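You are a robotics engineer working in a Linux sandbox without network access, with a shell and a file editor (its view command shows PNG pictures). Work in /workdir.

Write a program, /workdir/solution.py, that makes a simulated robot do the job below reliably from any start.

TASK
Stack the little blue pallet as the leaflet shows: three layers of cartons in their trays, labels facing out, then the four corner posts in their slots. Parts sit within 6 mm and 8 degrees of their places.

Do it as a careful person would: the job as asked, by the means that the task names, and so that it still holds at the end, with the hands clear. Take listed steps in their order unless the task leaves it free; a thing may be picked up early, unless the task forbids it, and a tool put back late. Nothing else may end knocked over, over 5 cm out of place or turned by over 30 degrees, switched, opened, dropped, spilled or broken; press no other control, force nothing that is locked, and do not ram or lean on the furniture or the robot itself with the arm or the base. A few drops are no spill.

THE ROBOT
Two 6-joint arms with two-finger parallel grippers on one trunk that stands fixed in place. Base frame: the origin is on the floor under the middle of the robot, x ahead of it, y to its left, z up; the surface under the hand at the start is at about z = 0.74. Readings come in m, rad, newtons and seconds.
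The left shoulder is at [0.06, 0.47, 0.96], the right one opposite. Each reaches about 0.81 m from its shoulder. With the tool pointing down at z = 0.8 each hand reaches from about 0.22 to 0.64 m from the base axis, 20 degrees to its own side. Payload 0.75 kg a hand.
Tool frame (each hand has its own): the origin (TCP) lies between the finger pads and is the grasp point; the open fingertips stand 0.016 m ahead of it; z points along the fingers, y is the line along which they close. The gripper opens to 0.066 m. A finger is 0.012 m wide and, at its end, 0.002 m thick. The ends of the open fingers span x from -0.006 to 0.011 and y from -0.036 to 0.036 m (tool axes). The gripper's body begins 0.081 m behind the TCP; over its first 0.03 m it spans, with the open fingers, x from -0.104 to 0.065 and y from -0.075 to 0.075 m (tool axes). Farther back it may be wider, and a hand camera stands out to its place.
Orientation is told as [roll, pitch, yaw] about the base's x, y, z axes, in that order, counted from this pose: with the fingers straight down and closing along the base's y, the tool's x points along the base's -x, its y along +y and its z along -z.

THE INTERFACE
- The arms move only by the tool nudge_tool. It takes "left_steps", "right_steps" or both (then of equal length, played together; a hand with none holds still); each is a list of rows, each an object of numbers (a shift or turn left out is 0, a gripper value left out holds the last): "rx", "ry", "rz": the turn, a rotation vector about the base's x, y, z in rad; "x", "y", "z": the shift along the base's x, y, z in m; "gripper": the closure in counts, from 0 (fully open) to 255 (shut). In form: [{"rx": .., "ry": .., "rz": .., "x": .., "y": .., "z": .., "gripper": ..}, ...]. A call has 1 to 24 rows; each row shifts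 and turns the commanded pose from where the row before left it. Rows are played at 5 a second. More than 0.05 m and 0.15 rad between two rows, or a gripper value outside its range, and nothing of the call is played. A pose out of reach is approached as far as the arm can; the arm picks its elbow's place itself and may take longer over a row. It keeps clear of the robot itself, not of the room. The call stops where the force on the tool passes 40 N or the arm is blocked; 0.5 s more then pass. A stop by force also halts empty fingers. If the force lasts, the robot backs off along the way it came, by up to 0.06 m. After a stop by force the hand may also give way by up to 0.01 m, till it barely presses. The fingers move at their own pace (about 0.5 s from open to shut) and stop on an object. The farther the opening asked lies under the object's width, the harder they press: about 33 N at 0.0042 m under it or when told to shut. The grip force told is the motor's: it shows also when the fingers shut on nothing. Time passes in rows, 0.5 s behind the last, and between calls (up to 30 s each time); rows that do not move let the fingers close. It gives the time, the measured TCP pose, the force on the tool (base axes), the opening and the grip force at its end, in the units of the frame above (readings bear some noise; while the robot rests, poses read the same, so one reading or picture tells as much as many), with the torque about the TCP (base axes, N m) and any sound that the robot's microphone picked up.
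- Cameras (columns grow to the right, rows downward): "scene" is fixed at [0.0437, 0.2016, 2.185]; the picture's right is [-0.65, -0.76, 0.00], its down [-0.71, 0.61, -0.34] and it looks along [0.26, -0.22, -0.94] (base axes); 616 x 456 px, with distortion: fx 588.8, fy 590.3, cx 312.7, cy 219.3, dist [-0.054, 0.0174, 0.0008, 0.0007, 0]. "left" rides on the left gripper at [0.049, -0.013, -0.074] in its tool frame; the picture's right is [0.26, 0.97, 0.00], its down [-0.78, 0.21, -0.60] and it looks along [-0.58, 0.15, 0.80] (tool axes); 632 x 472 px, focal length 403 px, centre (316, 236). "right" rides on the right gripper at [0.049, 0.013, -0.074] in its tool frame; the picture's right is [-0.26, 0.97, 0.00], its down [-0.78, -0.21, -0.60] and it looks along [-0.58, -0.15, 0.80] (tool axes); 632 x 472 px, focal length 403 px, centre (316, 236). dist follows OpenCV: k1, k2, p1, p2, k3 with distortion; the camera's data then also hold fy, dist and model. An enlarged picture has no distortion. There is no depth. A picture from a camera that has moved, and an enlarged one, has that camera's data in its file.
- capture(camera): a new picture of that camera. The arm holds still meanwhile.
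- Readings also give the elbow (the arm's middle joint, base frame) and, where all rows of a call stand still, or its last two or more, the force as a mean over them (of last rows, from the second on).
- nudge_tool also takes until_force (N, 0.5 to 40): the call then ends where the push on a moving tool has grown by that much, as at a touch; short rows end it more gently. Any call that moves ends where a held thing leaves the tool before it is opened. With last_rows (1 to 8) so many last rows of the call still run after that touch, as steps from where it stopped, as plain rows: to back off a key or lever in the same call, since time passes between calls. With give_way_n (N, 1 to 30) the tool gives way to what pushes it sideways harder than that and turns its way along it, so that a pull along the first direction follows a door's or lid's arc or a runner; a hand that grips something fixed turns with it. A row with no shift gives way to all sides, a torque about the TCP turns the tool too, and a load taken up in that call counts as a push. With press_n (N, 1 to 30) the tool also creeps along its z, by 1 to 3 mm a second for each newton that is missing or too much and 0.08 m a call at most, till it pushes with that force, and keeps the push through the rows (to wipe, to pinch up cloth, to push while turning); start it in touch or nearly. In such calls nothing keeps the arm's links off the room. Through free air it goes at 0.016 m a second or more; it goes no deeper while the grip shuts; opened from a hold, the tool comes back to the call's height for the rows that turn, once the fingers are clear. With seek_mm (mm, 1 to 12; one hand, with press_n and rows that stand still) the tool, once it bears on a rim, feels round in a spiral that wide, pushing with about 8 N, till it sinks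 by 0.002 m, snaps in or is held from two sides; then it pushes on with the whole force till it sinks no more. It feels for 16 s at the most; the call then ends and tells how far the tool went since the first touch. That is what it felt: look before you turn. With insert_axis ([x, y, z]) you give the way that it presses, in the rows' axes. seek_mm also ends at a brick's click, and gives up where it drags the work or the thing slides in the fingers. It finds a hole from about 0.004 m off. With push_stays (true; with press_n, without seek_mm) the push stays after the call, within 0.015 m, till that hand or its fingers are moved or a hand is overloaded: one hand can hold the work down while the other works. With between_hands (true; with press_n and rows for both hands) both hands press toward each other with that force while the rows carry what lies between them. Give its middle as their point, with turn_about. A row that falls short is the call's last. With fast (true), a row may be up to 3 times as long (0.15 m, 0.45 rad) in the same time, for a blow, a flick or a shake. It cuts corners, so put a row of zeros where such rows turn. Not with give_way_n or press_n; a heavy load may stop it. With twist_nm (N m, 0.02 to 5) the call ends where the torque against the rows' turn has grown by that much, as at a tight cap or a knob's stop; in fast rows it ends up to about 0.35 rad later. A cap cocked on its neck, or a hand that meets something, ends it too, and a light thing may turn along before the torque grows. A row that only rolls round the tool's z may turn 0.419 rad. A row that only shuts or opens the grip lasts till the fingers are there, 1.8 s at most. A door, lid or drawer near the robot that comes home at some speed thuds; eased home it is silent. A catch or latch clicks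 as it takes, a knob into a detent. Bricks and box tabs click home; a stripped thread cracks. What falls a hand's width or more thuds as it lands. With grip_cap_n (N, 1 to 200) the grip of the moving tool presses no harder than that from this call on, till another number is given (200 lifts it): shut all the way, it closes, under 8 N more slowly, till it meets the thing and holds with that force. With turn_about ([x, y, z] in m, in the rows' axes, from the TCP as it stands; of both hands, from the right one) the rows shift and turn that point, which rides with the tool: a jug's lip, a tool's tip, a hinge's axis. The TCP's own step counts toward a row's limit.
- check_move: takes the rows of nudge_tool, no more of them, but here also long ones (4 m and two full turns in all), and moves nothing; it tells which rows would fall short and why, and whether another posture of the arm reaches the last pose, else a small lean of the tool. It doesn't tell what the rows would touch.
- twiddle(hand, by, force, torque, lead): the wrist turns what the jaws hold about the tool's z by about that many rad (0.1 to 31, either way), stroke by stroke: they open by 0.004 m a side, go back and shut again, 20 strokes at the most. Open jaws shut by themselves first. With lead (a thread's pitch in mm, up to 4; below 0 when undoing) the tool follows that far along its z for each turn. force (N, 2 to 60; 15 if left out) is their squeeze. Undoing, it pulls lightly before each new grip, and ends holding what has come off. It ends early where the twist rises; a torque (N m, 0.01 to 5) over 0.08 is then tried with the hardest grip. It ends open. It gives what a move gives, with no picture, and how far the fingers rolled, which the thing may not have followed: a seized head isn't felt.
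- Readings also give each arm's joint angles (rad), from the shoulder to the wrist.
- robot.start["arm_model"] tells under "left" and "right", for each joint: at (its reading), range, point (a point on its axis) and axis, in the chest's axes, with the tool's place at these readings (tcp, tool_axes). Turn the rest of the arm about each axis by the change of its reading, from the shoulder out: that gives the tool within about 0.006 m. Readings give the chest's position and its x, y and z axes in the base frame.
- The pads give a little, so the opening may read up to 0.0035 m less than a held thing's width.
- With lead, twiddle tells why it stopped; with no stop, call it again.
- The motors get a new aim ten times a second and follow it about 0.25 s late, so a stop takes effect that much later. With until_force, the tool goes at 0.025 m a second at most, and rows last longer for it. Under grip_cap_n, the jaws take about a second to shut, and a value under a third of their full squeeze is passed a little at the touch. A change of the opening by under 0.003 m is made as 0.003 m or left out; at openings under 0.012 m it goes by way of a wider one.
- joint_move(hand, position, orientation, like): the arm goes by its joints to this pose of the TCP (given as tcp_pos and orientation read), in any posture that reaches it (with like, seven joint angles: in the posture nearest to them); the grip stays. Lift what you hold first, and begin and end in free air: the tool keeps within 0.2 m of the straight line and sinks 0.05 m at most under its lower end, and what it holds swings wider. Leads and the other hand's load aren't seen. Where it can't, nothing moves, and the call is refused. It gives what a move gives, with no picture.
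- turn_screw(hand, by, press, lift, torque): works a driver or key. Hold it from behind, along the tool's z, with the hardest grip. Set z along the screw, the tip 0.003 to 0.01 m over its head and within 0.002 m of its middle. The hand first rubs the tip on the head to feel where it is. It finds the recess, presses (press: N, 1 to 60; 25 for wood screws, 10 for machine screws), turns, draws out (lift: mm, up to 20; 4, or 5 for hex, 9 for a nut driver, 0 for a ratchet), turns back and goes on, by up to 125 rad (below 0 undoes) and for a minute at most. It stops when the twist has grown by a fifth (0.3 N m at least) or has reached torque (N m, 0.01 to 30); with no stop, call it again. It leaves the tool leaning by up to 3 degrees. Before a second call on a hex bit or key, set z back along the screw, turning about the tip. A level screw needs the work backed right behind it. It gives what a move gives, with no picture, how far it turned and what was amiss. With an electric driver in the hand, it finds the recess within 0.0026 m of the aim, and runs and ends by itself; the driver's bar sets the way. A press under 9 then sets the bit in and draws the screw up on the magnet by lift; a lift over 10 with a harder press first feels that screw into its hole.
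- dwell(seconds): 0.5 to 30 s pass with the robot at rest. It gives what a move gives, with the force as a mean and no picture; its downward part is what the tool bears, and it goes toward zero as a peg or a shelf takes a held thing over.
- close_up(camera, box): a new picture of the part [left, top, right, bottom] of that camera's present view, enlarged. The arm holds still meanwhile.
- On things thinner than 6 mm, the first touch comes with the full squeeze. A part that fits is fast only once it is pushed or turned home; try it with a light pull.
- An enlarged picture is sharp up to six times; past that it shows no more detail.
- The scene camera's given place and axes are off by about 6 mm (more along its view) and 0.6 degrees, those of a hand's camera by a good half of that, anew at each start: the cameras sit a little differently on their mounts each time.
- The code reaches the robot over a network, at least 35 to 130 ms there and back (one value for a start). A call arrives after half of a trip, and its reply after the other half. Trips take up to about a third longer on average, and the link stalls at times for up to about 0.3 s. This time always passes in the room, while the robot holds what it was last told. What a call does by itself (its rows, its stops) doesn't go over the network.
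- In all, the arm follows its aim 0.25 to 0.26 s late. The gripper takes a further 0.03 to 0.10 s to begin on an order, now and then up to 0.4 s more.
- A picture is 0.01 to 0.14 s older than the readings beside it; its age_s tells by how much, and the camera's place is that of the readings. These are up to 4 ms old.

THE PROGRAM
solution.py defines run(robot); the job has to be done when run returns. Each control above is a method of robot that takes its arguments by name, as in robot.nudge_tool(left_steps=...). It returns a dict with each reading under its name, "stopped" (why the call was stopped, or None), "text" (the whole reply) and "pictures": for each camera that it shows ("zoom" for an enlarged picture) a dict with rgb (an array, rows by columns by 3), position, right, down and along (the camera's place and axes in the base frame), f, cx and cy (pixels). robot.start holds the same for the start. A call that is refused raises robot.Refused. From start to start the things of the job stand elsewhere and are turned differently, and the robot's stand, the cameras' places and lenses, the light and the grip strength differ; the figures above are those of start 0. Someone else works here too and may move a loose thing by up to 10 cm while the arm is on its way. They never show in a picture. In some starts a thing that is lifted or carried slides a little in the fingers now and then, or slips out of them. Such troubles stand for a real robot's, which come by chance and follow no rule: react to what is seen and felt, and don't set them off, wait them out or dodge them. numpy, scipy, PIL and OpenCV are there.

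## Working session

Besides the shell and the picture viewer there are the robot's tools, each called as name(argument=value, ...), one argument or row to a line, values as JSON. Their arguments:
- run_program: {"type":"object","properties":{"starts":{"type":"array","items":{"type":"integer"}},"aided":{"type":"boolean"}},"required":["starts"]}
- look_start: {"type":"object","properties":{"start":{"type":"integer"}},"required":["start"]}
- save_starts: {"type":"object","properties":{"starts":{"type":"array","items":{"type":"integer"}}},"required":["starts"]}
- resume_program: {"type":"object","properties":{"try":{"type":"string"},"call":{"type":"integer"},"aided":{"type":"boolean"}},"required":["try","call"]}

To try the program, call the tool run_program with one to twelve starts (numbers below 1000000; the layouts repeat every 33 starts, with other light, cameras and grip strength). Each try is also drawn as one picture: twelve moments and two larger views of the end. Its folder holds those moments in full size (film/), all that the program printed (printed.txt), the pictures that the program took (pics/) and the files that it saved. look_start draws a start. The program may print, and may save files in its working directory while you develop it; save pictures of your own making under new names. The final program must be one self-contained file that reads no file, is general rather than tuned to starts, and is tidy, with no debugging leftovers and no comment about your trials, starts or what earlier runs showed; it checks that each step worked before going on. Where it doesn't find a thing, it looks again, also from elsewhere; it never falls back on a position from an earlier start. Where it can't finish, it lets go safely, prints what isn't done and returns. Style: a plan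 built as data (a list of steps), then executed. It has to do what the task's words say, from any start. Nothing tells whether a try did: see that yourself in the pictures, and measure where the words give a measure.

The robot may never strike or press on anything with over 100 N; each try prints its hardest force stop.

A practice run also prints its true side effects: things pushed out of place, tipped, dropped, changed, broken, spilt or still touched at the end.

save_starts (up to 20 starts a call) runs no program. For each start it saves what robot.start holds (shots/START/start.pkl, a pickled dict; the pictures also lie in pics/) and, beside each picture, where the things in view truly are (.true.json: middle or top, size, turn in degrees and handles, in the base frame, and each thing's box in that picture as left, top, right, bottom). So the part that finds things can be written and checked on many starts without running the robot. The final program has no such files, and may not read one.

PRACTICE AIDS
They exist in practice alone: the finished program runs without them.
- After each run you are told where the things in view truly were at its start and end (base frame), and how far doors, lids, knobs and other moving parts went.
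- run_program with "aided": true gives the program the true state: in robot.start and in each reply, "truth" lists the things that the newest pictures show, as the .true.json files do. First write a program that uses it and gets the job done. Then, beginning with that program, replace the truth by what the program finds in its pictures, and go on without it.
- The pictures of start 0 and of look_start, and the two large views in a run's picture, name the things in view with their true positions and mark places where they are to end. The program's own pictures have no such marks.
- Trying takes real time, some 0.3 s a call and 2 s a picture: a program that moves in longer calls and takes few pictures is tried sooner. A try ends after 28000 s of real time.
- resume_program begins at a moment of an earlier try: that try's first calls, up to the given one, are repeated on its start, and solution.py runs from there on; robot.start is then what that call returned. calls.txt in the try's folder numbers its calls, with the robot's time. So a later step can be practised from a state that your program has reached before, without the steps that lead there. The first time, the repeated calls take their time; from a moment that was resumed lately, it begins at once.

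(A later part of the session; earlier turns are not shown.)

View /workdir/tmp/a.png

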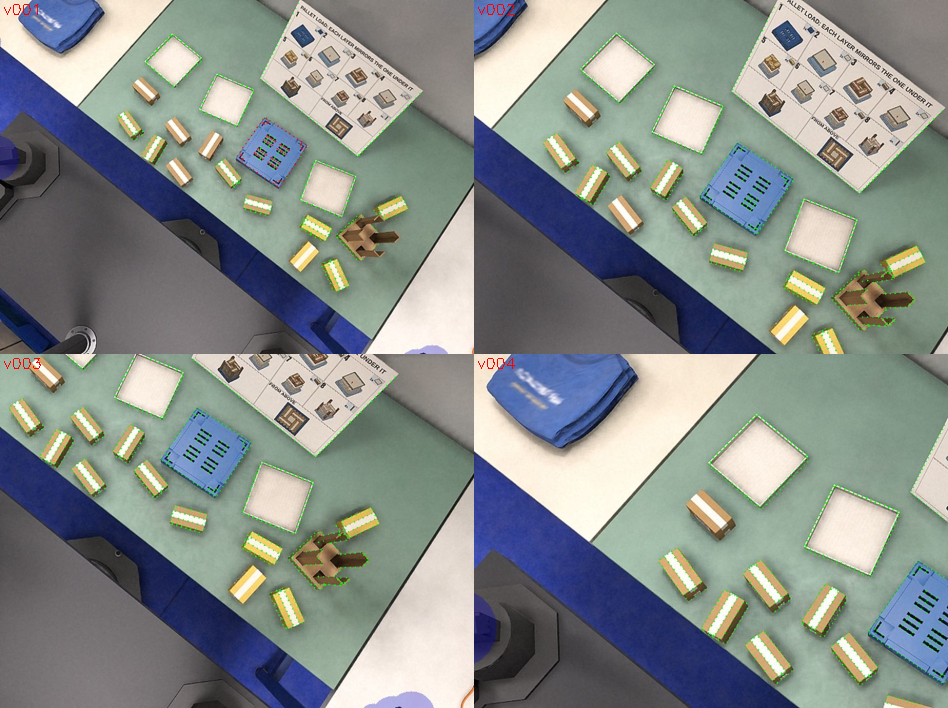

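```bash
cd /workdir && wc -l src/*.py && cat src/01_geometry.py src/02_shapes.py
```

```text
  185 src/01_geometry.py
  162 src/02_shapes.py
  104 src/03_belief.py
  254 src/04_vision.py
  177 src/05_arm.py
  314 src/06_cell.py
  200 src/07_planner.py
  258 src/08_skills.py
  205 src/09_job.py
 1859 total
"""Stack the model pallet: three trays of four cartons each, then the four corner posts.

One running estimate holds the joint offsets of both arms, the mounts of the cameras and the pose
of every part. Each picture corrects it by matching the edges of known shapes, and every move is
planned and checked against it. The job itself is a list of steps, built in `make_plan`.
"""
import contextlib
import itertools
from collections import namedtuple

import cv2
import numpy as np
from scipy.linalg import eigh
from scipy.spatial.transform import Rotation

MM = 0.001
DEG = np.pi / 180
QUARTER = np.pi / 2
X, Y, Z = range(3)
TABLE = 0.74
MAT = ((0.26, 0.93), (-0.60, 0.60))


class Setback(Exception):
    """A step went wrong in a way that another attempt may put right."""


class GiveUp(Exception):
    """The job cannot be finished."""


# ---------------------------------------------------------------- frames (4 x 4, or stacks of them)

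inverse = np.linalg.inv
norm = np.linalg.norm


def turn(axis, angle):
    angle = np.asarray(angle, float)
    frame = np.zeros(angle.shape + (4, 4)) + np.eye(4)
    i, j = (axis + 1) % 3, (axis + 2) % 3
    frame[..., i, i] = frame[..., j, j] = np.cos(angle)
    frame[..., j, i] = np.sin(angle)
    frame[..., i, j] = -np.sin(angle)
    return frame


def shift(x=0.0, y=0.0, z=0.0):
    frame = np.zeros(np.broadcast(x, y, z).shape + (4, 4)) + np.eye(4)
    frame[..., 0, 3], frame[..., 1, 3], frame[..., 2, 3] = x, y, z
    return frame


def compose(rotation, position):
    frame = shift(*position)
    frame[:3, :3] = rotation
    return frame


def displace(twist):
    return compose(Rotation.from_rotvec(twist[3:]).as_matrix(), twist[:3])


def twist_of(frame):
    return np.r_[frame[:3, 3], Rotation.from_matrix(frame[:3, :3]).as_rotvec()]


def adjoint(frame):
    """Turns a twist in the frame's own axes into one about the origin of its parent."""
    rotation = frame[:3, :3]
    lever = np.cross(frame[:3, 3], rotation.T).T
    return np.block([[rotation, lever], [np.zeros((3, 3)), rotation]])


def carry(frame, points):
    return points @ np.swapaxes(frame[..., :3, :3], -1, -2) + frame[..., None, :3, 3]


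def heading(frame):
    return np.arctan2(frame[1, 0] - frame[0, 1], frame[0, 0] + frame[1, 1])


def lean(frame):
    return np.arccos(np.clip(frame[2, 2], -1, 1))


def upright(x, y, yaw, z=TABLE):
    return shift(x, y, z) @ turn(Z, yaw)


def flattened(frame):
    return upright(frame[0, 3], frame[1, 3], heading(frame))


def apart(a, b):
    """Distance between two frames, seen from above."""
    return norm(a[..., :2, 3] - b[..., :2, 3], axis=-1)


def wrap(angle, period=2 * np.pi):
    return (angle + period / 2) % period - period / 2


def grid(*axes):
    return np.array(list(itertools.product(*axes)), float)


def between(a, b, count):
    """Frames along the straight way from a to b, without a itself."""
    spin = twist_of(inverse(a) @ b)
    return np.array([a @ displace(spin * k / count) for k in range(1, count + 1)])


# ---------------------------------------------------------------- the arms

DOWN = np.diag([-1.0, 1.0, -1.0, 1.0])
HANDS = {"left": -1, "right": 1}
SHOULDERS = {"left": shift(0.06, 0.47, 0.96), "right": shift(0.06, -0.47, 0.96)}
JOINTS = ((Z, shift()), (Y, shift()), (Y, shift(0.05955, 0, 0.3)), (Z, shift(z=0.3)), (Y, shift()), (Z, shift()))
HAND_LENGTH = 0.1998
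UPPER_ARM, ELBOW_BEND, FOREARM = np.hypot(0.05955, 0.3), np.arctan2(0.05955, 0.3), 0.3
JOINT_LOW = np.array([-1.9, -1.6, 0.3, -2.2, 0.2, -2.95])
JOINT_HIGH = np.array([1.9, 1.18, 2.7, 2.2, 2.1, 2.95])
REACH, FULL_STRETCH = 0.594, 0.604
FINGERTIP = np.array([6.0, 0.0, 15.5]) * MM
WIDE_OPEN = 66 * MM


def link_frames(hand, joints, shoulder=None):
    """The frame after each joint, then that of the tool."""
    frames = [SHOULDERS[hand] if shoulder is None else shoulder]
    for i, (axis, link) in enumerate(JOINTS):
        frames.append(frames[-1] @ link @ turn(axis, joints[..., i] * (HANDS[hand] if axis == Z else 1)))
    return frames[1:] + [frames[-1] @ shift(z=HAND_LENGTH)]


def tool_pose(hand, joints):
    return link_frames(hand, joints)[-1]


def solve_joints(hand, tool):
    """Joint angles with the elbow up, and how far the wrist then is from the shoulder."""
    sign = HANDS[hand]
    wrist = tool[..., :3, 3] - HAND_LENGTH * tool[..., :3, 2] - SHOULDERS[hand][:3, 3]
    span = norm(wrist, axis=-1)
    bend = np.arccos(np.clip((span ** 2 - UPPER_ARM ** 2 - FOREARM ** 2) / (2 * UPPER_ARM * FOREARM), -1, 1))
    waist = np.arctan2(wrist[..., 1], wrist[..., 0])
    shoulder = (np.arctan2(norm(wrist[..., :2], axis=-1), wrist[..., 2]) - ELBOW_BEND
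                - np.arctan2(FOREARM * np.sin(bend), UPPER_ARM + FOREARM * np.cos(bend)))
    elbow = bend + ELBOW_BEND
    rest = turn(Y, -shoulder - elbow) @ turn(Z, -waist) @ tool
    joints = [sign * waist, shoulder, elbow, sign * np.arctan2(rest[..., 1, 2], rest[..., 0, 2]),
              np.arccos(np.clip(rest[..., 2, 2], -1, 1)), sign * np.arctan2(rest[..., 2, 1], -rest[..., 2, 0])]
    return np.stack(joints, -1), span


def fingers_at(point, yaw, tilt=0.0, skew=0.0):
    """The tool with its fingertips at a point: tilt is about the closing line, skew across it."""
    return shift(*point) @ turn(Z, yaw) @ turn(X, skew) @ turn(Y, -tilt) @ DOWN @ shift(*-FINGERTIP)


def camera_mount(hand):
    sign = HANDS[hand]
    axes = np.array([[-0.2561 * sign, 0.9666, 0], [-0.7757, -0.2055 * sign, -0.5967],
                     [-0.5768, -0.1528 * sign, 0.8025]]).T
    return compose(Rotation.from_matrix(axes).as_matrix(), (0.0486, 0.013 * sign, -0.0736))


def finger_points(opening):
    """Points on the edges of both fingers, as an array (finger, point, xyz) in the tool frame."""
    z = np.array([15.5, 9, 2, -5, -13, -22, -35, -44, -58, -75])
    stations = [-75, -55, -44, -35, 15.5]
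    xs = np.interp(z, stations, [-28, -28, -25, -21, 1]), np.interp(z, stations, [27, 28, 29, 19, 11])
    ys = np.interp(z, stations, [5, 5, 4.5, 4, 0]), np.interp(z, stations, [26, 26, 24, 22, 2])
    finger = np.vstack([np.c_[x, y, z] for x in xs for y in ys]) * MM + [0, opening / 2, 0]
    return np.array([finger, finger * [1, -1, 1]])


def hand_balls(hand):
    """Balls (xyz, radius) that cover the gripper's body and its cameras, in the tool frame."""
    rail = grid((-14, 14), np.linspace(-64, 64, 7), (-95,), (18,))
    housing = grid((-8,), (0,), (-125, -160, -200), (42,))
    block = grid((-70, -98), (-10, 10), (-105, -128), (21,))
    camera = [(52, 13 * HANDS[hand], -85, 18), (32, 8 * HANDS[hand], -100, 16)]
    return np.vstack([rail, housing, block, camera]) * MM


# ---------------------------------------------------------------- the parts (mm, origin under the middle)

PAINTS = {"mat": (125, 155, 130), "blue": (80, 125, 190), "hole": (25, 30, 35), "board": (225, 215, 200),
          "brown": (205, 155, 95), "yellow": (225, 190, 75), "tape": (245, 240, 235), "wood": (165, 115, 65)}
LOG_PAINTS = {name: np.log(np.array(rgb) + 12.0) for name, rgb in PAINTS.items()}
DECK, TRAY_FLOOR, CARTON_HEIGHT, POST_LENGTH, SLOT_FLOOR, RACK_FLOOR = 30.0, 3.0, 40.0, 170.0, 8.0, 6.0


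class Shape:
    """Painted boxes, the edges to look for, and probes: groups of points whose colour gives it away."""

    def __init__(self, symmetry, mount=shift()):
        self.symmetry, self.mount = symmetry, mount
        self.low, self.high, self.paint = np.zeros((0, 3)), np.zeros((0, 3)), np.zeros((0, 3))
        self.solid, self.edges, self.probes = np.zeros(0, bool), np.zeros((0, 2, 3)), []

    def box(self, corner, opposite, paint, edges="all", solid=True):
        low, high = np.minimum(corner, opposite) * MM, np.maximum(corner, opposite) * MM
        self.low, self.high = np.vstack([self.low, low]), np.vstack([self.high, high])
        self.paint, self.solid = np.vstack([self.paint, LOG_PAINTS[paint]]), np.append(self.solid, solid)
        for a, b in itertools.combinations(grid(*zip(low, high)), 2):
            if np.count_nonzero(a != b) == 1 and (edges == "all" or edges == "top" and a[Z] == high[Z]):
                self.edges = np.concatenate([self.edges, carry(self.mount, np.array([a, b]))[None]])

    def probe(self, colour, points, copies=1, present=True):
        for k in range(copies):
            frame = turn(Z, 2 * np.pi * k / copies) @ self.mount
            self.probes.append((colour, present, carry(frame, points * MM)))

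    def outline(self, spacing=0.02):
        """Points along the edges of the solid boxes."""
        points = []
        for low, high in zip(self.low[self.solid], self.high[self.solid]):
            axes = [np.linspace(a, b, int(np.ceil((b - a) / spacing)) + 1) for a, b in zip(low, high)]
            points += [p for p in grid(*axes) if np.count_nonzero((p == low) | (p == high)) >= 2]
        return carry(self.mount, np.array(points))

    def corners(self):
        return carry(self.mount, grid(*zip(self.low.min(0), self.high.max(0))))


def pallet_shape():
    shape = Shape(4)
    shape.box((-84, -84, 0), (84, 84, DECK), "blue", "top")
    holes = [((x - 3, 10), (x + 3, 44)) for x in (12, 26, 40)]
    holes += [((53.4, 72.4), (76.6, 76.6)), ((72.4, 53.4), (76.6, 76.6))]
    for (a, b), mirror in itertools.product(holes, grid((-1, 1), (-1, 1))):
        shape.box((*a * mirror, DECK - 1), (*b * mirror, DECK + 0.02), "hole", "top", solid=False)
    shape.probe("blue", grid(np.linspace(-76, 76, 7), (80,), (DECK,)), copies=4)
    shape.probe("blue", grid(np.linspace(-76, 76, 7), (99,), (DECK / 2,)), copies=4, present=False)
    return shape


def tray_shape():
    shape = Shape(4)
    shape.box((-70.5, -70.5, 0), (70.5, 70.5, TRAY_FLOOR), "board", None)
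    for side in (-1, 1):
        shape.box((-70.5, 68 * side, 0), (70.5, 70.5 * side, 14), "board")
        shape.box((68 * side, -70.5, 0), (70.5 * side, 70.5, 14), "board")
    lowest_inside = (shape.edges[:, :, Z].max(1) == 0) & (np.abs(shape.edges[:, :, :2]).max(1).min(1) < 70 * MM)
    shape.edges = shape.edges[~lowest_inside]
    shape.probe("white", grid((10, 40, 64), (25, 64), (8,)), copies=4)
    shape.probe("white", grid(np.linspace(-64, 64, 7), (81,), (7,)), copies=4, present=False)
    return shape


def carton_shape(colour):
    shape = Shape(2)
    shape.box((-41.9, -21.55, 0), (41.9, 21.55, CARTON_HEIGHT - 0.1), colour)
    shape.box((-42.3, -7.5, 28), (42.3, 7.5, CARTON_HEIGHT), "tape", solid=False)
    shape.probe("white", grid((8, 18, 28, 38), (-3, 3), (CARTON_HEIGHT,)), copies=2)
    for side in (-15, 15):
        shape.probe(colour, grid((8, 18, 28, 38), (side,), (CARTON_HEIGHT,)), copies=2)
    return shape


def post_shape():
    """The origin is at the foot's rounded outer corner; the legs run along -x and -y."""
    shape = Shape(1)
    shape.box((-22, -3, 0), (-1.5, 0, POST_LENGTH), "wood")
    shape.box((-3, -22, 0), (0, -1.5, POST_LENGTH), "wood")
    return shape


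def rack_shape():
    shape = Shape(4)
    shape.box((-50, -50, 0), (50, 50, 27.5), "wood")
    shape.probe("brown", grid((0, 22, 45), (10, 45), (27.5,)), copies=4)
    shape.probe("card", np.vstack([grid((31,), (40,), (70, 110, 160)), grid((40,), (31,), (70, 110, 160))]), 4)
    ring = grid(np.linspace(-45, 45, 4), (-62, 62), (14,))
    shape.probe("brown", np.vstack([ring, ring[:, [1, 0, 2]]]), present=False)
    return shape


def leaflet_shape():
    """The origin is under the middle of the lower edge; the sheet leans back along +x."""
    shape = Shape(1, turn(Y, 30 * DEG))
    shape.box((0, -210, 2), (3, 210, 299), "board")
    shape.edges = shape.edges[shape.edges[:, :, Z].min(1) < 0.1]
    for side in (-1, 1):
        for present, margin in ((True, -7), (False, 12)):
            shape.probe("white", grid((0,), side * np.linspace(20, 200, 6), (2 - margin,)), present=present)
            shape.probe("white", grid((0,), (side * (210 + margin),), np.linspace(15, 120, 5)), present=present)
    return shape


SHAPES = {"pallet": pallet_shape(), "tray": tray_shape(), "brown": carton_shape("brown"),
          "yellow": carton_shape("yellow"), "post": post_shape(), "rack": rack_shape(), "leaflet": leaflet_shape()}
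OUTLINES = {kind: shape.outline() for kind, shape in SHAPES.items()}
CARTONS = ("brown", "yellow")
INVENTORY = {"pallet": 1, "leaflet": 1, "rack": 1, "tray": 3, "yellow": 4, "brown": 8}


def cast(origin, rays, scene):
    """Depth and expected log colour of what the rays meet in a scene of (shape, pose) pairs."""
    depth = np.where(rays[:, Z] < -1e-6, (TABLE - 1e-4 - origin[Z]) / np.minimum(rays[:, Z], -1e-6), 9.0)
    colour = np.tile(LOG_PAINTS["mat"], (len(rays), 1))
    for shape, pose in scene:
        pose = pose @ shape.mount
        start, along = (origin - pose[:3, 3]) @ pose[:3, :3], rays @ pose[:3, :3] + 1e-12
        bounds = (shape.low.min(0) - start) / along, (shape.high.max(0) - start) / along
        near = np.nonzero(np.minimum(*bounds).max(1) < np.maximum(*bounds).min(1))[0]
        if len(near) == 0:
            continue
        slabs = (shape.low - start) / along[near, None], (shape.high - start) / along[near, None]
        entries = np.minimum(*slabs)
        entry = entries.max(2)
        entry[(entry >= np.maximum(*slabs).min(2)) | (entry <= 0)] = np.inf
        box, rows = entry.argmin(1), np.arange(len(near))
        axis = entries[rows, box].argmax(1)
        facing_up = np.clip(-np.sign(along[near, axis]) * pose[Z, axis], 0, 1)
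        hit = entry[rows, box] < depth[near]
        depth[near[hit]] = entry[rows, box][hit]
        colour[near[hit]] = (shape.paint[box] + 0.45 * (facing_up[:, None] - 1))[hit]
    return depth, colour


class Obstacles:
    """The solid boxes of a scene, for measuring clearances."""

    def __init__(self, scene, table=True):
        frames, halves = ([shift(0.5, 0, TABLE - 0.5)], [(2.0, 2.0, 0.5)]) if table else ([], [])
        for shape, pose in scene:
            for low, high in zip(shape.low[shape.solid], shape.high[shape.solid]):
                frames.append(pose @ shape.mount @ shift(*(low + high) / 2))
                halves.append((high - low) / 2)
        self.frames, self.halves = np.reshape(frames, (-1, 4, 4)), np.reshape(halves, (-1, 3))

    def clearance(self, points, radii=0.0, limit=0.05):
        """Least distance from each set of balls (..., ball, xyz) to any box, up to a limit."""
        least = np.full(points.shape[:-1], limit)
        radii = np.broadcast_to(radii, least.shape)
        for frame, half in zip(self.frames, self.halves):
            extent = np.abs(frame[:3, :3]) @ half + limit
            near = (np.abs(points - frame[:3, 3]) - extent).max(-1) < radii
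            if near.any():
                beyond = np.abs((points[near] - frame[:3, 3]) @ frame[:3, :3]) - half
                distance = norm(np.maximum(beyond, 0), axis=-1) + np.minimum(beyond.max(-1), 0)
                least[near] = np.minimum(least[near], distance - radii[near])
        return least.min(-1)
```

```bash
cd /workdir && cat src/03_belief.py src/04_vision.py
```

```text
# ---------------------------------------------------------------- the estimate

def doubt(across, up, tip, yaw):
    """Standard deviations of a pose, from mm and degrees."""
    return np.array([across * MM, across * MM, up * MM, tip * DEG, tip * DEG, yaw * DEG])


class Belief:
    """An iterated Kalman filter over poses, six numbers to a node."""

    def __init__(self):
        self.nodes, self.covariance = [], np.zeros((0, 0))

    def add(self, node):
        self.nodes.append(node)
        self.covariance = np.pad(self.covariance, (0, 6))
        return slice(len(self.covariance) - 6, len(self.covariance))

    def sensitivity(self, camera, body):
        """How the body seems to move, in its own axes, with each number of the estimate."""
        return adjoint(inverse(body.pose())) @ (body.jacobian() - camera.jacobian())

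    def spread(self, camera, body):
        sensitivity = self.sensitivity(camera, body)
        return sensitivity @ self.covariance @ sensitivity.T

    def update(self, camera, body, seen, information, pull):
        """Takes in a body's pose in the camera frame, with the weight and pull of the edges there."""
        total = np.zeros(len(self.covariance))
        for _ in range(3):
            sensitivity = self.sensitivity(camera, body)
            miss = twist_of(inverse(body.pose()) @ camera.pose() @ seen) + sensitivity @ total
            shared = self.covariance @ sensitivity.T
            gain = shared @ inverse(np.eye(6) + information @ sensitivity @ shared)
            step = gain @ (information @ miss + pull) - total
            total += step
            for node in self.nodes:
                node.correct(step[node.slot])
        self.covariance -= gain @ information @ shared.T
        self.covariance = (self.covariance + self.covariance.T) / 2


class Node:
    """An uncertain pose, given in the frame of its parent (None: the base frame)."""

    def __init__(self, belief, parent, local, deviation):
        self.belief, self.slot = belief, belief.add(self)
        self.attach(parent, local, deviation)

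    def attach(self, parent, local, deviation):
        self.parent, self.local = parent, local
        self.belief.covariance[self.slot, :] = self.belief.covariance[:, self.slot] = 0
        self.loosen(deviation)

    def loosen(self, deviation, pivot=shift()):
        root = adjoint(pivot) * deviation
        self.belief.covariance[self.slot, self.slot] += root @ root.T

    def pose(self):
        return self.local if self.parent is None else self.parent.pose() @ self.local

    def own_twists(self):
        return adjoint(self.pose())

    def jacobian(self):
        jacobian = np.zeros((6, len(self.belief.covariance))) if self.parent is None else self.parent.jacobian()
        jacobian[:, self.slot] = self.own_twists()
        return jacobian

    def correct(self, step):
        if step.any():
            self.local = self.local @ displace(step)


class Body(Node):
    """A part. For a carton, `label` is the evidence that its label is on the +y side rather than -y."""

    def __init__(self, belief, kind, parent, local, deviation):
        super().__init__(belief, parent, local, deviation)
        self.kind, self.label = kind, 0.0
        self.lost, self.searched, self.misses = False, False, 0

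    @property
    def shape(self):
        return SHAPES[self.kind]

    def centre(self):
        return carry(self.pose(), self.shape.corners()).mean(0)

    def column(self):
        """The body, the one that it rests on, and so on downward."""
        return [self] + (self.parent.column() if isinstance(self.parent, Body) else [])

    def seat(self):
        """The pose in the frame of the lowest body of its column."""
        return inverse(self.column()[-1].pose()) @ self.pose()

    def nearest_twin(self, pose):
        """Of the poses that look like this one, that which is turned least from the body's own."""
        period = 2 * np.pi / self.shape.symmetry
        twist = heading(inverse(self.pose()) @ pose)
        return pose @ turn(Z, wrap(twist, period) - twist)


# ---------------------------------------------------------------- pictures

OPPONENT = np.array([[1 / 3, 1 / 3, 1 / 3], [2.0, -2.0, 0.0], [1.2, 1.2, -2.4]])
CHROMA = np.array([[1.0, -1.0, 0.0], [0.5, 0.5, -1.0], [1 / 3, 1 / 3, 1 / 3]])
Samples = namedtuple("Samples", "points tangents contrast strength weight length")
Match = namedtuple("Match", "pose information pull share support length surprise")


def camera_pose(picture):
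    axes = np.array([picture["right"], picture["down"], picture["along"]]).T
    return compose(Rotation.from_matrix(axes).as_matrix(), picture["position"])


def convincing(match, least_support=0.2):
    return match is not None and match.share > 0.55 and match.support > least_support and match.length > 0.04


class View:
    """One undistorted picture, taken by a camera that is a node of the estimate."""

    def __init__(self, picture, camera):
        self.camera, self.rgb = camera, np.asarray(picture["rgb"])
        self.focal, self.middle = picture["f"], np.array([picture["cx"], picture["cy"]]) - 0.5
        self.size = np.array(self.rgb.shape[1::-1])
        self.light = cv2.GaussianBlur((self.rgb.astype(np.float32) + 12) ** 2, (0, 0), 0.6)
        self.hidden = np.zeros(self.rgb.shape[:2], np.uint8)
        self.random = np.random.default_rng(0)
        self.tints = self.colours = None

    def project(self, points):
        local = carry(inverse(self.camera.pose()), points)
        return self.middle + self.focal * local[..., :2] / np.maximum(local[..., 2:], 1e-3), local[..., 2]

    def rays(self, pixels):
        return np.c_[(pixels - self.middle) / self.focal, np.ones(len(pixels))] @ self.camera.pose()[:3, :3].T

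    def lookup(self, image, pixels):
        index = np.clip(np.rint(pixels), 0, self.size - 1).astype(int)
        return image[index[..., 1], index[..., 0]]

    def shows(self, pixels):
        inside = ((pixels > 3) & (pixels < self.size - 4)).all(-1)
        return inside & (self.lookup(self.hidden, pixels) == 0)

    def frames(self, body):
        pixels, depth = self.project(carry(body.pose(), OUTLINES[body.kind]))
        return np.mean(self.shows(pixels) & (depth > 0)) > 0.1

    def in_sight(self, points, scene):
        pixels, depth = self.project(points)
        met = cast(self.camera.pose()[:3, 3], self.rays(pixels), scene)[0]
        return self.shows(pixels) & (met > depth - 3 * MM)

    def hide_hull(self, points, margin):
        pixels, depth = self.project(points)
        hull = cv2.convexHull(np.clip(pixels[depth > 0.004], -9000, 9000).astype(np.int32))
        cv2.fillConvexPoly(self.hidden, hull, 1)
        cv2.polylines(self.hidden, [hull], True, 1, 2 * margin)

    def hide_balls(self, points, radii):
        for pixel, depth, radius in zip(*self.project(points), radii):
            if depth > 0.05 and np.abs(pixel).max() < 5000:
                cv2.circle(self.hidden, (int(pixel[0]), int(pixel[1])), int(self.focal * radius / depth), 1, -1)

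    # Edges

    def edge_samples(self, shape, pose, others):
        """Points on those edges of a shape that should show, with the contrast expected across them."""
        ends = self.project(carry(pose, shape.edges.reshape(-1, 3)))[0].reshape(-1, 2, 2)
        lengths = np.minimum(norm(ends[:, 1] - ends[:, 0], axis=1), 600)
        counts = (lengths / max(6.0, lengths.sum() / 600)).astype(int)
        if counts.sum() < 8:
            return None
        edge = np.repeat(np.arange(len(counts)), counts)
        part = (np.arange(len(edge)) - (np.cumsum(counts) - counts)[edge] + 0.5) / counts[edge]
        span = shape.edges[edge, 1] - shape.edges[edge, 0]
        points, tangents = shape.edges[edge, 0] + part[:, None] * span, span / norm(span, axis=1, keepdims=True)
        pixels, normals, _, depth = self.linearise(points, tangents, pose)
        rays = self.rays(np.vstack([pixels + 0.3 * normals, pixels - 0.3 * normals]))
        met, colour = cast(self.camera.pose()[:3, 3], rays, others + [(shape, pose)])
        contrast = np.subtract(*np.split(colour @ OPPONENT.T, 2))
        strength = norm(contrast, axis=1)
        keep = (self.shows(pixels) & (depth > 0.02) & (strength > 0.15)
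                & (np.abs(np.minimum(*np.split(met, 2)) - depth) < MM + 0.006 * depth))
        if keep.sum() < 8:
            return None
        bias = 0.3 ** 2 + (0.25 * MM * self.focal / depth[keep]) ** 2
        weight = 1 / (0.4 ** 2 + bias * np.bincount(edge[keep])[edge[keep]] / 2)
        return Samples(points[keep], tangents[keep], contrast[keep] / strength[keep, None], strength[keep],
                       weight, (norm(span, axis=1) / counts[edge])[keep])

    def linearise(self, points, tangents, pose):
        """Pixels and normals of edge points, and their travel along the normal for a twist of the body."""
        relative = inverse(self.camera.pose()) @ pose
        local, along = carry(relative, points), tangents @ relative[:3, :3].T
        depth = np.maximum(local[:, 2:], 1e-3)
        slope = local[:, :2] / depth
        direction = along[:, :2] - slope * along[:, 2:]
        normals = direction[:, ::-1] * [1, -1] / (norm(direction, axis=1, keepdims=True) + 1e-9)
        push = (np.c_[normals, -(normals * slope).sum(1)] * self.focal / depth) @ relative[:3, :3]
        return self.middle + self.focal * slope, normals, np.c_[push, np.cross(points, push)], local[:, 2]

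    def gradients(self, samples, pixels, normals, reach, step):
        """The expected kind of contrast at offsets from -reach to reach across each edge point."""
        offsets = np.arange(-reach - 1, reach + 1.01, step)
        line = pixels[:, None] + offsets[None, :, None] * normals[:, None]
        light = 0
        for aside in (-1.5, 0, 1.5):
            at = (line + aside * normals[:, None, ::-1] * [-1, 1]).astype(np.float32)
            light = light + cv2.remap(self.light, at, None, cv2.INTER_LINEAR, borderMode=cv2.BORDER_REPLICATE)
        light = light / light.mean(1, keepdims=True) if step < 1 else np.log(light)
        gap = round(2 / step)
        return np.einsum("ntc,nc->nt", light[:, gap:] - light[:, :-gap], samples.contrast @ OPPONENT) / 2

    def search(self, samples, pose, spread, reach):
        """The twist within a spread that lays most edge points on edges, by the cross-entropy method."""
        pixels, normals, travel, _ = self.linearise(samples.points, samples.tangents, pose)
        slope = self.gradients(samples, pixels, normals, reach, 1)
        score = np.clip(slope / (np.abs(slope) + 0.15 * samples.strength[:, None] + 0.03), 0, 1).astype(np.float32)
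        slack = 1 + 2 * (reach // 25)
        score = cv2.GaussianBlur(cv2.dilate(score, np.ones((1, slack))), (0, 1), 0.6 + reach / 30)
        score *= (np.sqrt(samples.weight) / np.sqrt(samples.weight).sum())[:, None]
        best, root, prior, rows = np.zeros(6), np.linalg.cholesky(spread) * 1.2, inverse(spread), np.arange(len(score))
        for _ in range(5):
            twists = best + np.vstack([np.zeros(6), self.random.standard_normal((60 * reach + 200, 6)) @ root.T])
            columns = np.clip(np.rint(twists @ travel.T).astype(int) + reach, 0, 2 * reach)
            merit = 80 * score[rows, columns].sum(1) - 0.5 * (twists @ prior * twists).sum(1)
            elite = twists[np.argsort(-merit)[:25]]
            best, root = elite[0], np.linalg.cholesky(0.7 * np.cov(elite.T) + 1e-4 * spread)
        return best

    def match(self, shape, expected, spread, others, guess=None, max_reach=60):
        """Fits a shape near its expected pose or, within the same spread, near a rough guess."""
        pose, scope = expected, spread
        if guess is not None:
            sight = carry(inverse(guess), self.camera.pose()[None, :3, 3])[0]
            weight = np.diag([1, 1, 1, 0, 0, (5 * MM / (6 * DEG)) ** 2]) / (5 * MM) ** 2
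            weight[:3, :3] -= np.outer(sight, sight) / (norm(sight) * 5 * MM) ** 2
            scope = inverse(inverse(spread) + weight)
            away = twist_of(inverse(guess) @ expected)
            pose = guess @ displace(away - scope @ weight @ away)
        for _ in range(3):
            samples = self.edge_samples(shape, pose, others)
            if samples is None:
                return None
            travel = self.linearise(samples.points, samples.tangents, pose)[2]
            reach = int(3 * np.sqrt(np.percentile((travel @ scope * travel).sum(1), 90)))
            if reach > 1.5 * max_reach:
                return None
            if reach <= 3:
                break
            pose = pose @ displace(self.search(samples, pose, scope, min(reach, max_reach)))
            scope = inverse(inverse(scope) + travel.T @ travel / len(travel) / (reach / 14) ** 2)
        return self.refine(shape, pose, expected, inverse(spread), samples, others)

    def refine(self, shape, pose, expected, prior, samples, others):
        for reach in (4, 3, 2.5):
            if reach == 3:
                samples = self.edge_samples(shape, pose, others) or samples
            pixels, normals, travel, depth = self.linearise(samples.points, samples.tangents, pose)
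            slope = self.gradients(samples, pixels, normals, reach, 0.5)
            peak, rows = np.clip(slope.argmax(1), 1, slope.shape[1] - 2), np.arange(len(slope))
            before, top, after = (slope[rows, peak + k] for k in (-1, 0, 1))
            fraction = np.clip(0.5 * (before - after) / np.minimum(before - 2 * top + after, -1e-6), -1, 1)
            offset = (peak + fraction) / 2 - reach
            found = (top > 0.04 + 0.05 * samples.strength) & (np.abs(offset) < reach - 0.5)
            slack = np.hypot(0.6, 0.25 * MM * self.focal / depth)
            away, step = twist_of(inverse(expected) @ pose), np.zeros(6)
            for _ in range(5):
                weighted = travel.T * (found * samples.weight / (1 + ((offset - travel @ step) / slack) ** 2))
                step = np.linalg.solve(weighted @ travel + prior, weighted @ offset - prior @ away)
            pose = pose @ displace(step)
        rest = offset - travel @ step
        agree = found & (np.abs(rest) < 2 * slack)
        floor = np.diag(doubt(1, 1, 1, 1) ** -2)
        held, possible = ((travel.T * samples.weight * chosen) @ travel + floor for chosen in (agree, 1))
        share = (np.sqrt(samples.weight) * agree).sum() / np.sqrt(samples.weight).sum()
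        return Match(pose, weighted @ travel, weighted @ rest, share, eigh(held, possible, eigvals_only=True)[0],
                     samples.length.sum(), (away + step) @ prior @ (away + step))

    # Colours

    def mat_tint(self):
        """The commonest colour where the mat should be, as red-green, yellow-blue and brightness."""
        pixels = self.project(grid(np.arange(0.28, 0.7, 0.006), np.arange(-0.55, 0.55, 0.006), (TABLE,)))[0]
        light = self.lookup(self.light, pixels[self.shows(pixels)])
        tints = np.log(light[light.max(1) > 60 ** 2]) / 2 @ CHROMA.T
        tints = tints[np.abs(tints[:, 1] - np.median(tints[:, 1])) < 0.15]
        return np.median(tints[tints[:, 0] < np.percentile(tints[:, 0], 10) + 0.08], axis=0)

    def classify(self, mat):
        self.tints = np.log(self.light) / 2 @ CHROMA.T - mat
        red, yellow, bright = np.moveaxis(self.tints, -1, 0)
        glare = self.rgb.min(2) > 225
        card = (yellow > 0.23) & (red > 0.15) & ~glare
        lemon = red - 0.2 < 0.35 * yellow
        self.colours = {"white": glare | (red > 0.1) & (np.abs(yellow - 0.02) < 0.2) & (bright > -0.45),
                        "card": card, "brown": card & ~lemon, "yellow": card & lemon,
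                        "blue": (yellow < -0.28) & (red < 0.1), "mat": (np.abs(red) < 0.1) & (np.abs(yellow) < 0.2)}

    def probe_scores(self, probes, poses):
        shares, seen = [], 0
        for colour, present, points in probes:
            pixels = self.project(carry(poses, points))[0]
            shown = self.shows(pixels)
            hits = shown & (self.lookup(self.colours[colour], pixels) == present)
            shares.append((hits.sum(1) + 0.3) / (shown.sum(1) + 0.5))
            seen = seen + shown.mean(1) / len(probes)
        return np.where(seen > 0.6, 0.7 * np.mean(shares, 0) + 0.3 * np.min(shares, 0), 0)

    def detect(self, kind, area=MAT, least=0.68):
        """Rough poses of everything on the table that has the colours of this kind, best first."""
        shape = SHAPES[kind]
        pitch = 4 * MM if kind in CARTONS else 6 * MM
        places = grid(*(np.arange(low, high, pitch) for low, high in area), (TABLE,))
        colour, _, points = shape.probes[0]
        hub = np.array([0, 0, points[:, Z].mean()])
        crowd = cv2.blur(self.colours[colour].astype(np.float32), (9, 9))
        ring = hub + carry(turn(Z, np.arange(4) * QUARTER), (points.mean(0) - hub)[None])[:, 0] * (kind == "pallet")
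        pixels = self.project(places[:, None] + ring)[0]
        places = places[(self.shows(pixels) & (self.lookup(crowd, pixels) > 0.2)).sum(1) >= 2]
        yaws = np.arange(-21, 22, 3) if kind == "leaflet" else np.arange(0, 360 / shape.symmetry, 7.5)
        found = []
        for yaw in yaws * DEG:
            poses = upright(places[:, X], places[:, Y], yaw)
            poses = poses[self.probe_scores(shape.probes[:1] + shape.probes[-1:], poses) > 0.3]
            found += [pair for pair in zip(self.probe_scores(shape.probes, poses), poses) if pair[0] > least]
        chosen = []
        for _, pose in sorted(found, key=lambda pair: -pair[0]):
            if all(apart(pose, other) > 0.04 for other in chosen):
                chosen.append(pose)
        return chosen

    def label_evidence(self, pose, scene):
        """Positive if the label shows on the +y side of a carton or is missing from its -y side."""
        eye = carry(inverse(pose), self.camera.pose()[None, :3, 3])[0] - [0, 0, 20 * MM]
        side = np.sign(eye[Y])
        facing = (abs(eye[Y]) - 22 * MM) / norm(eye)
        height = facing * 24 * MM * self.focal / norm(eye)
        if facing < 0.2 or height < 5:
            return 0.0
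        yellows = []
        for along in (np.linspace(-15, 15, 7), (-35, -31, -27, 27, 31, 35)):
            points = carry(pose, grid(along, (22 * side,), (13, 18, 23, 28)) * MM)
            points = points[self.in_sight(points, scene)]
            if len(points) < 9:
                return 0.0
            yellows.append(np.median(self.lookup(self.tints[..., 1], self.project(points)[0])))
        middle, flank = yellows
        if flank < 0.25 or 0.55 < middle / flank < 0.8:
            return 0.0
        return side * min(height / 10, 2.0) * (1 if middle / flank < 0.8 else -1)
```

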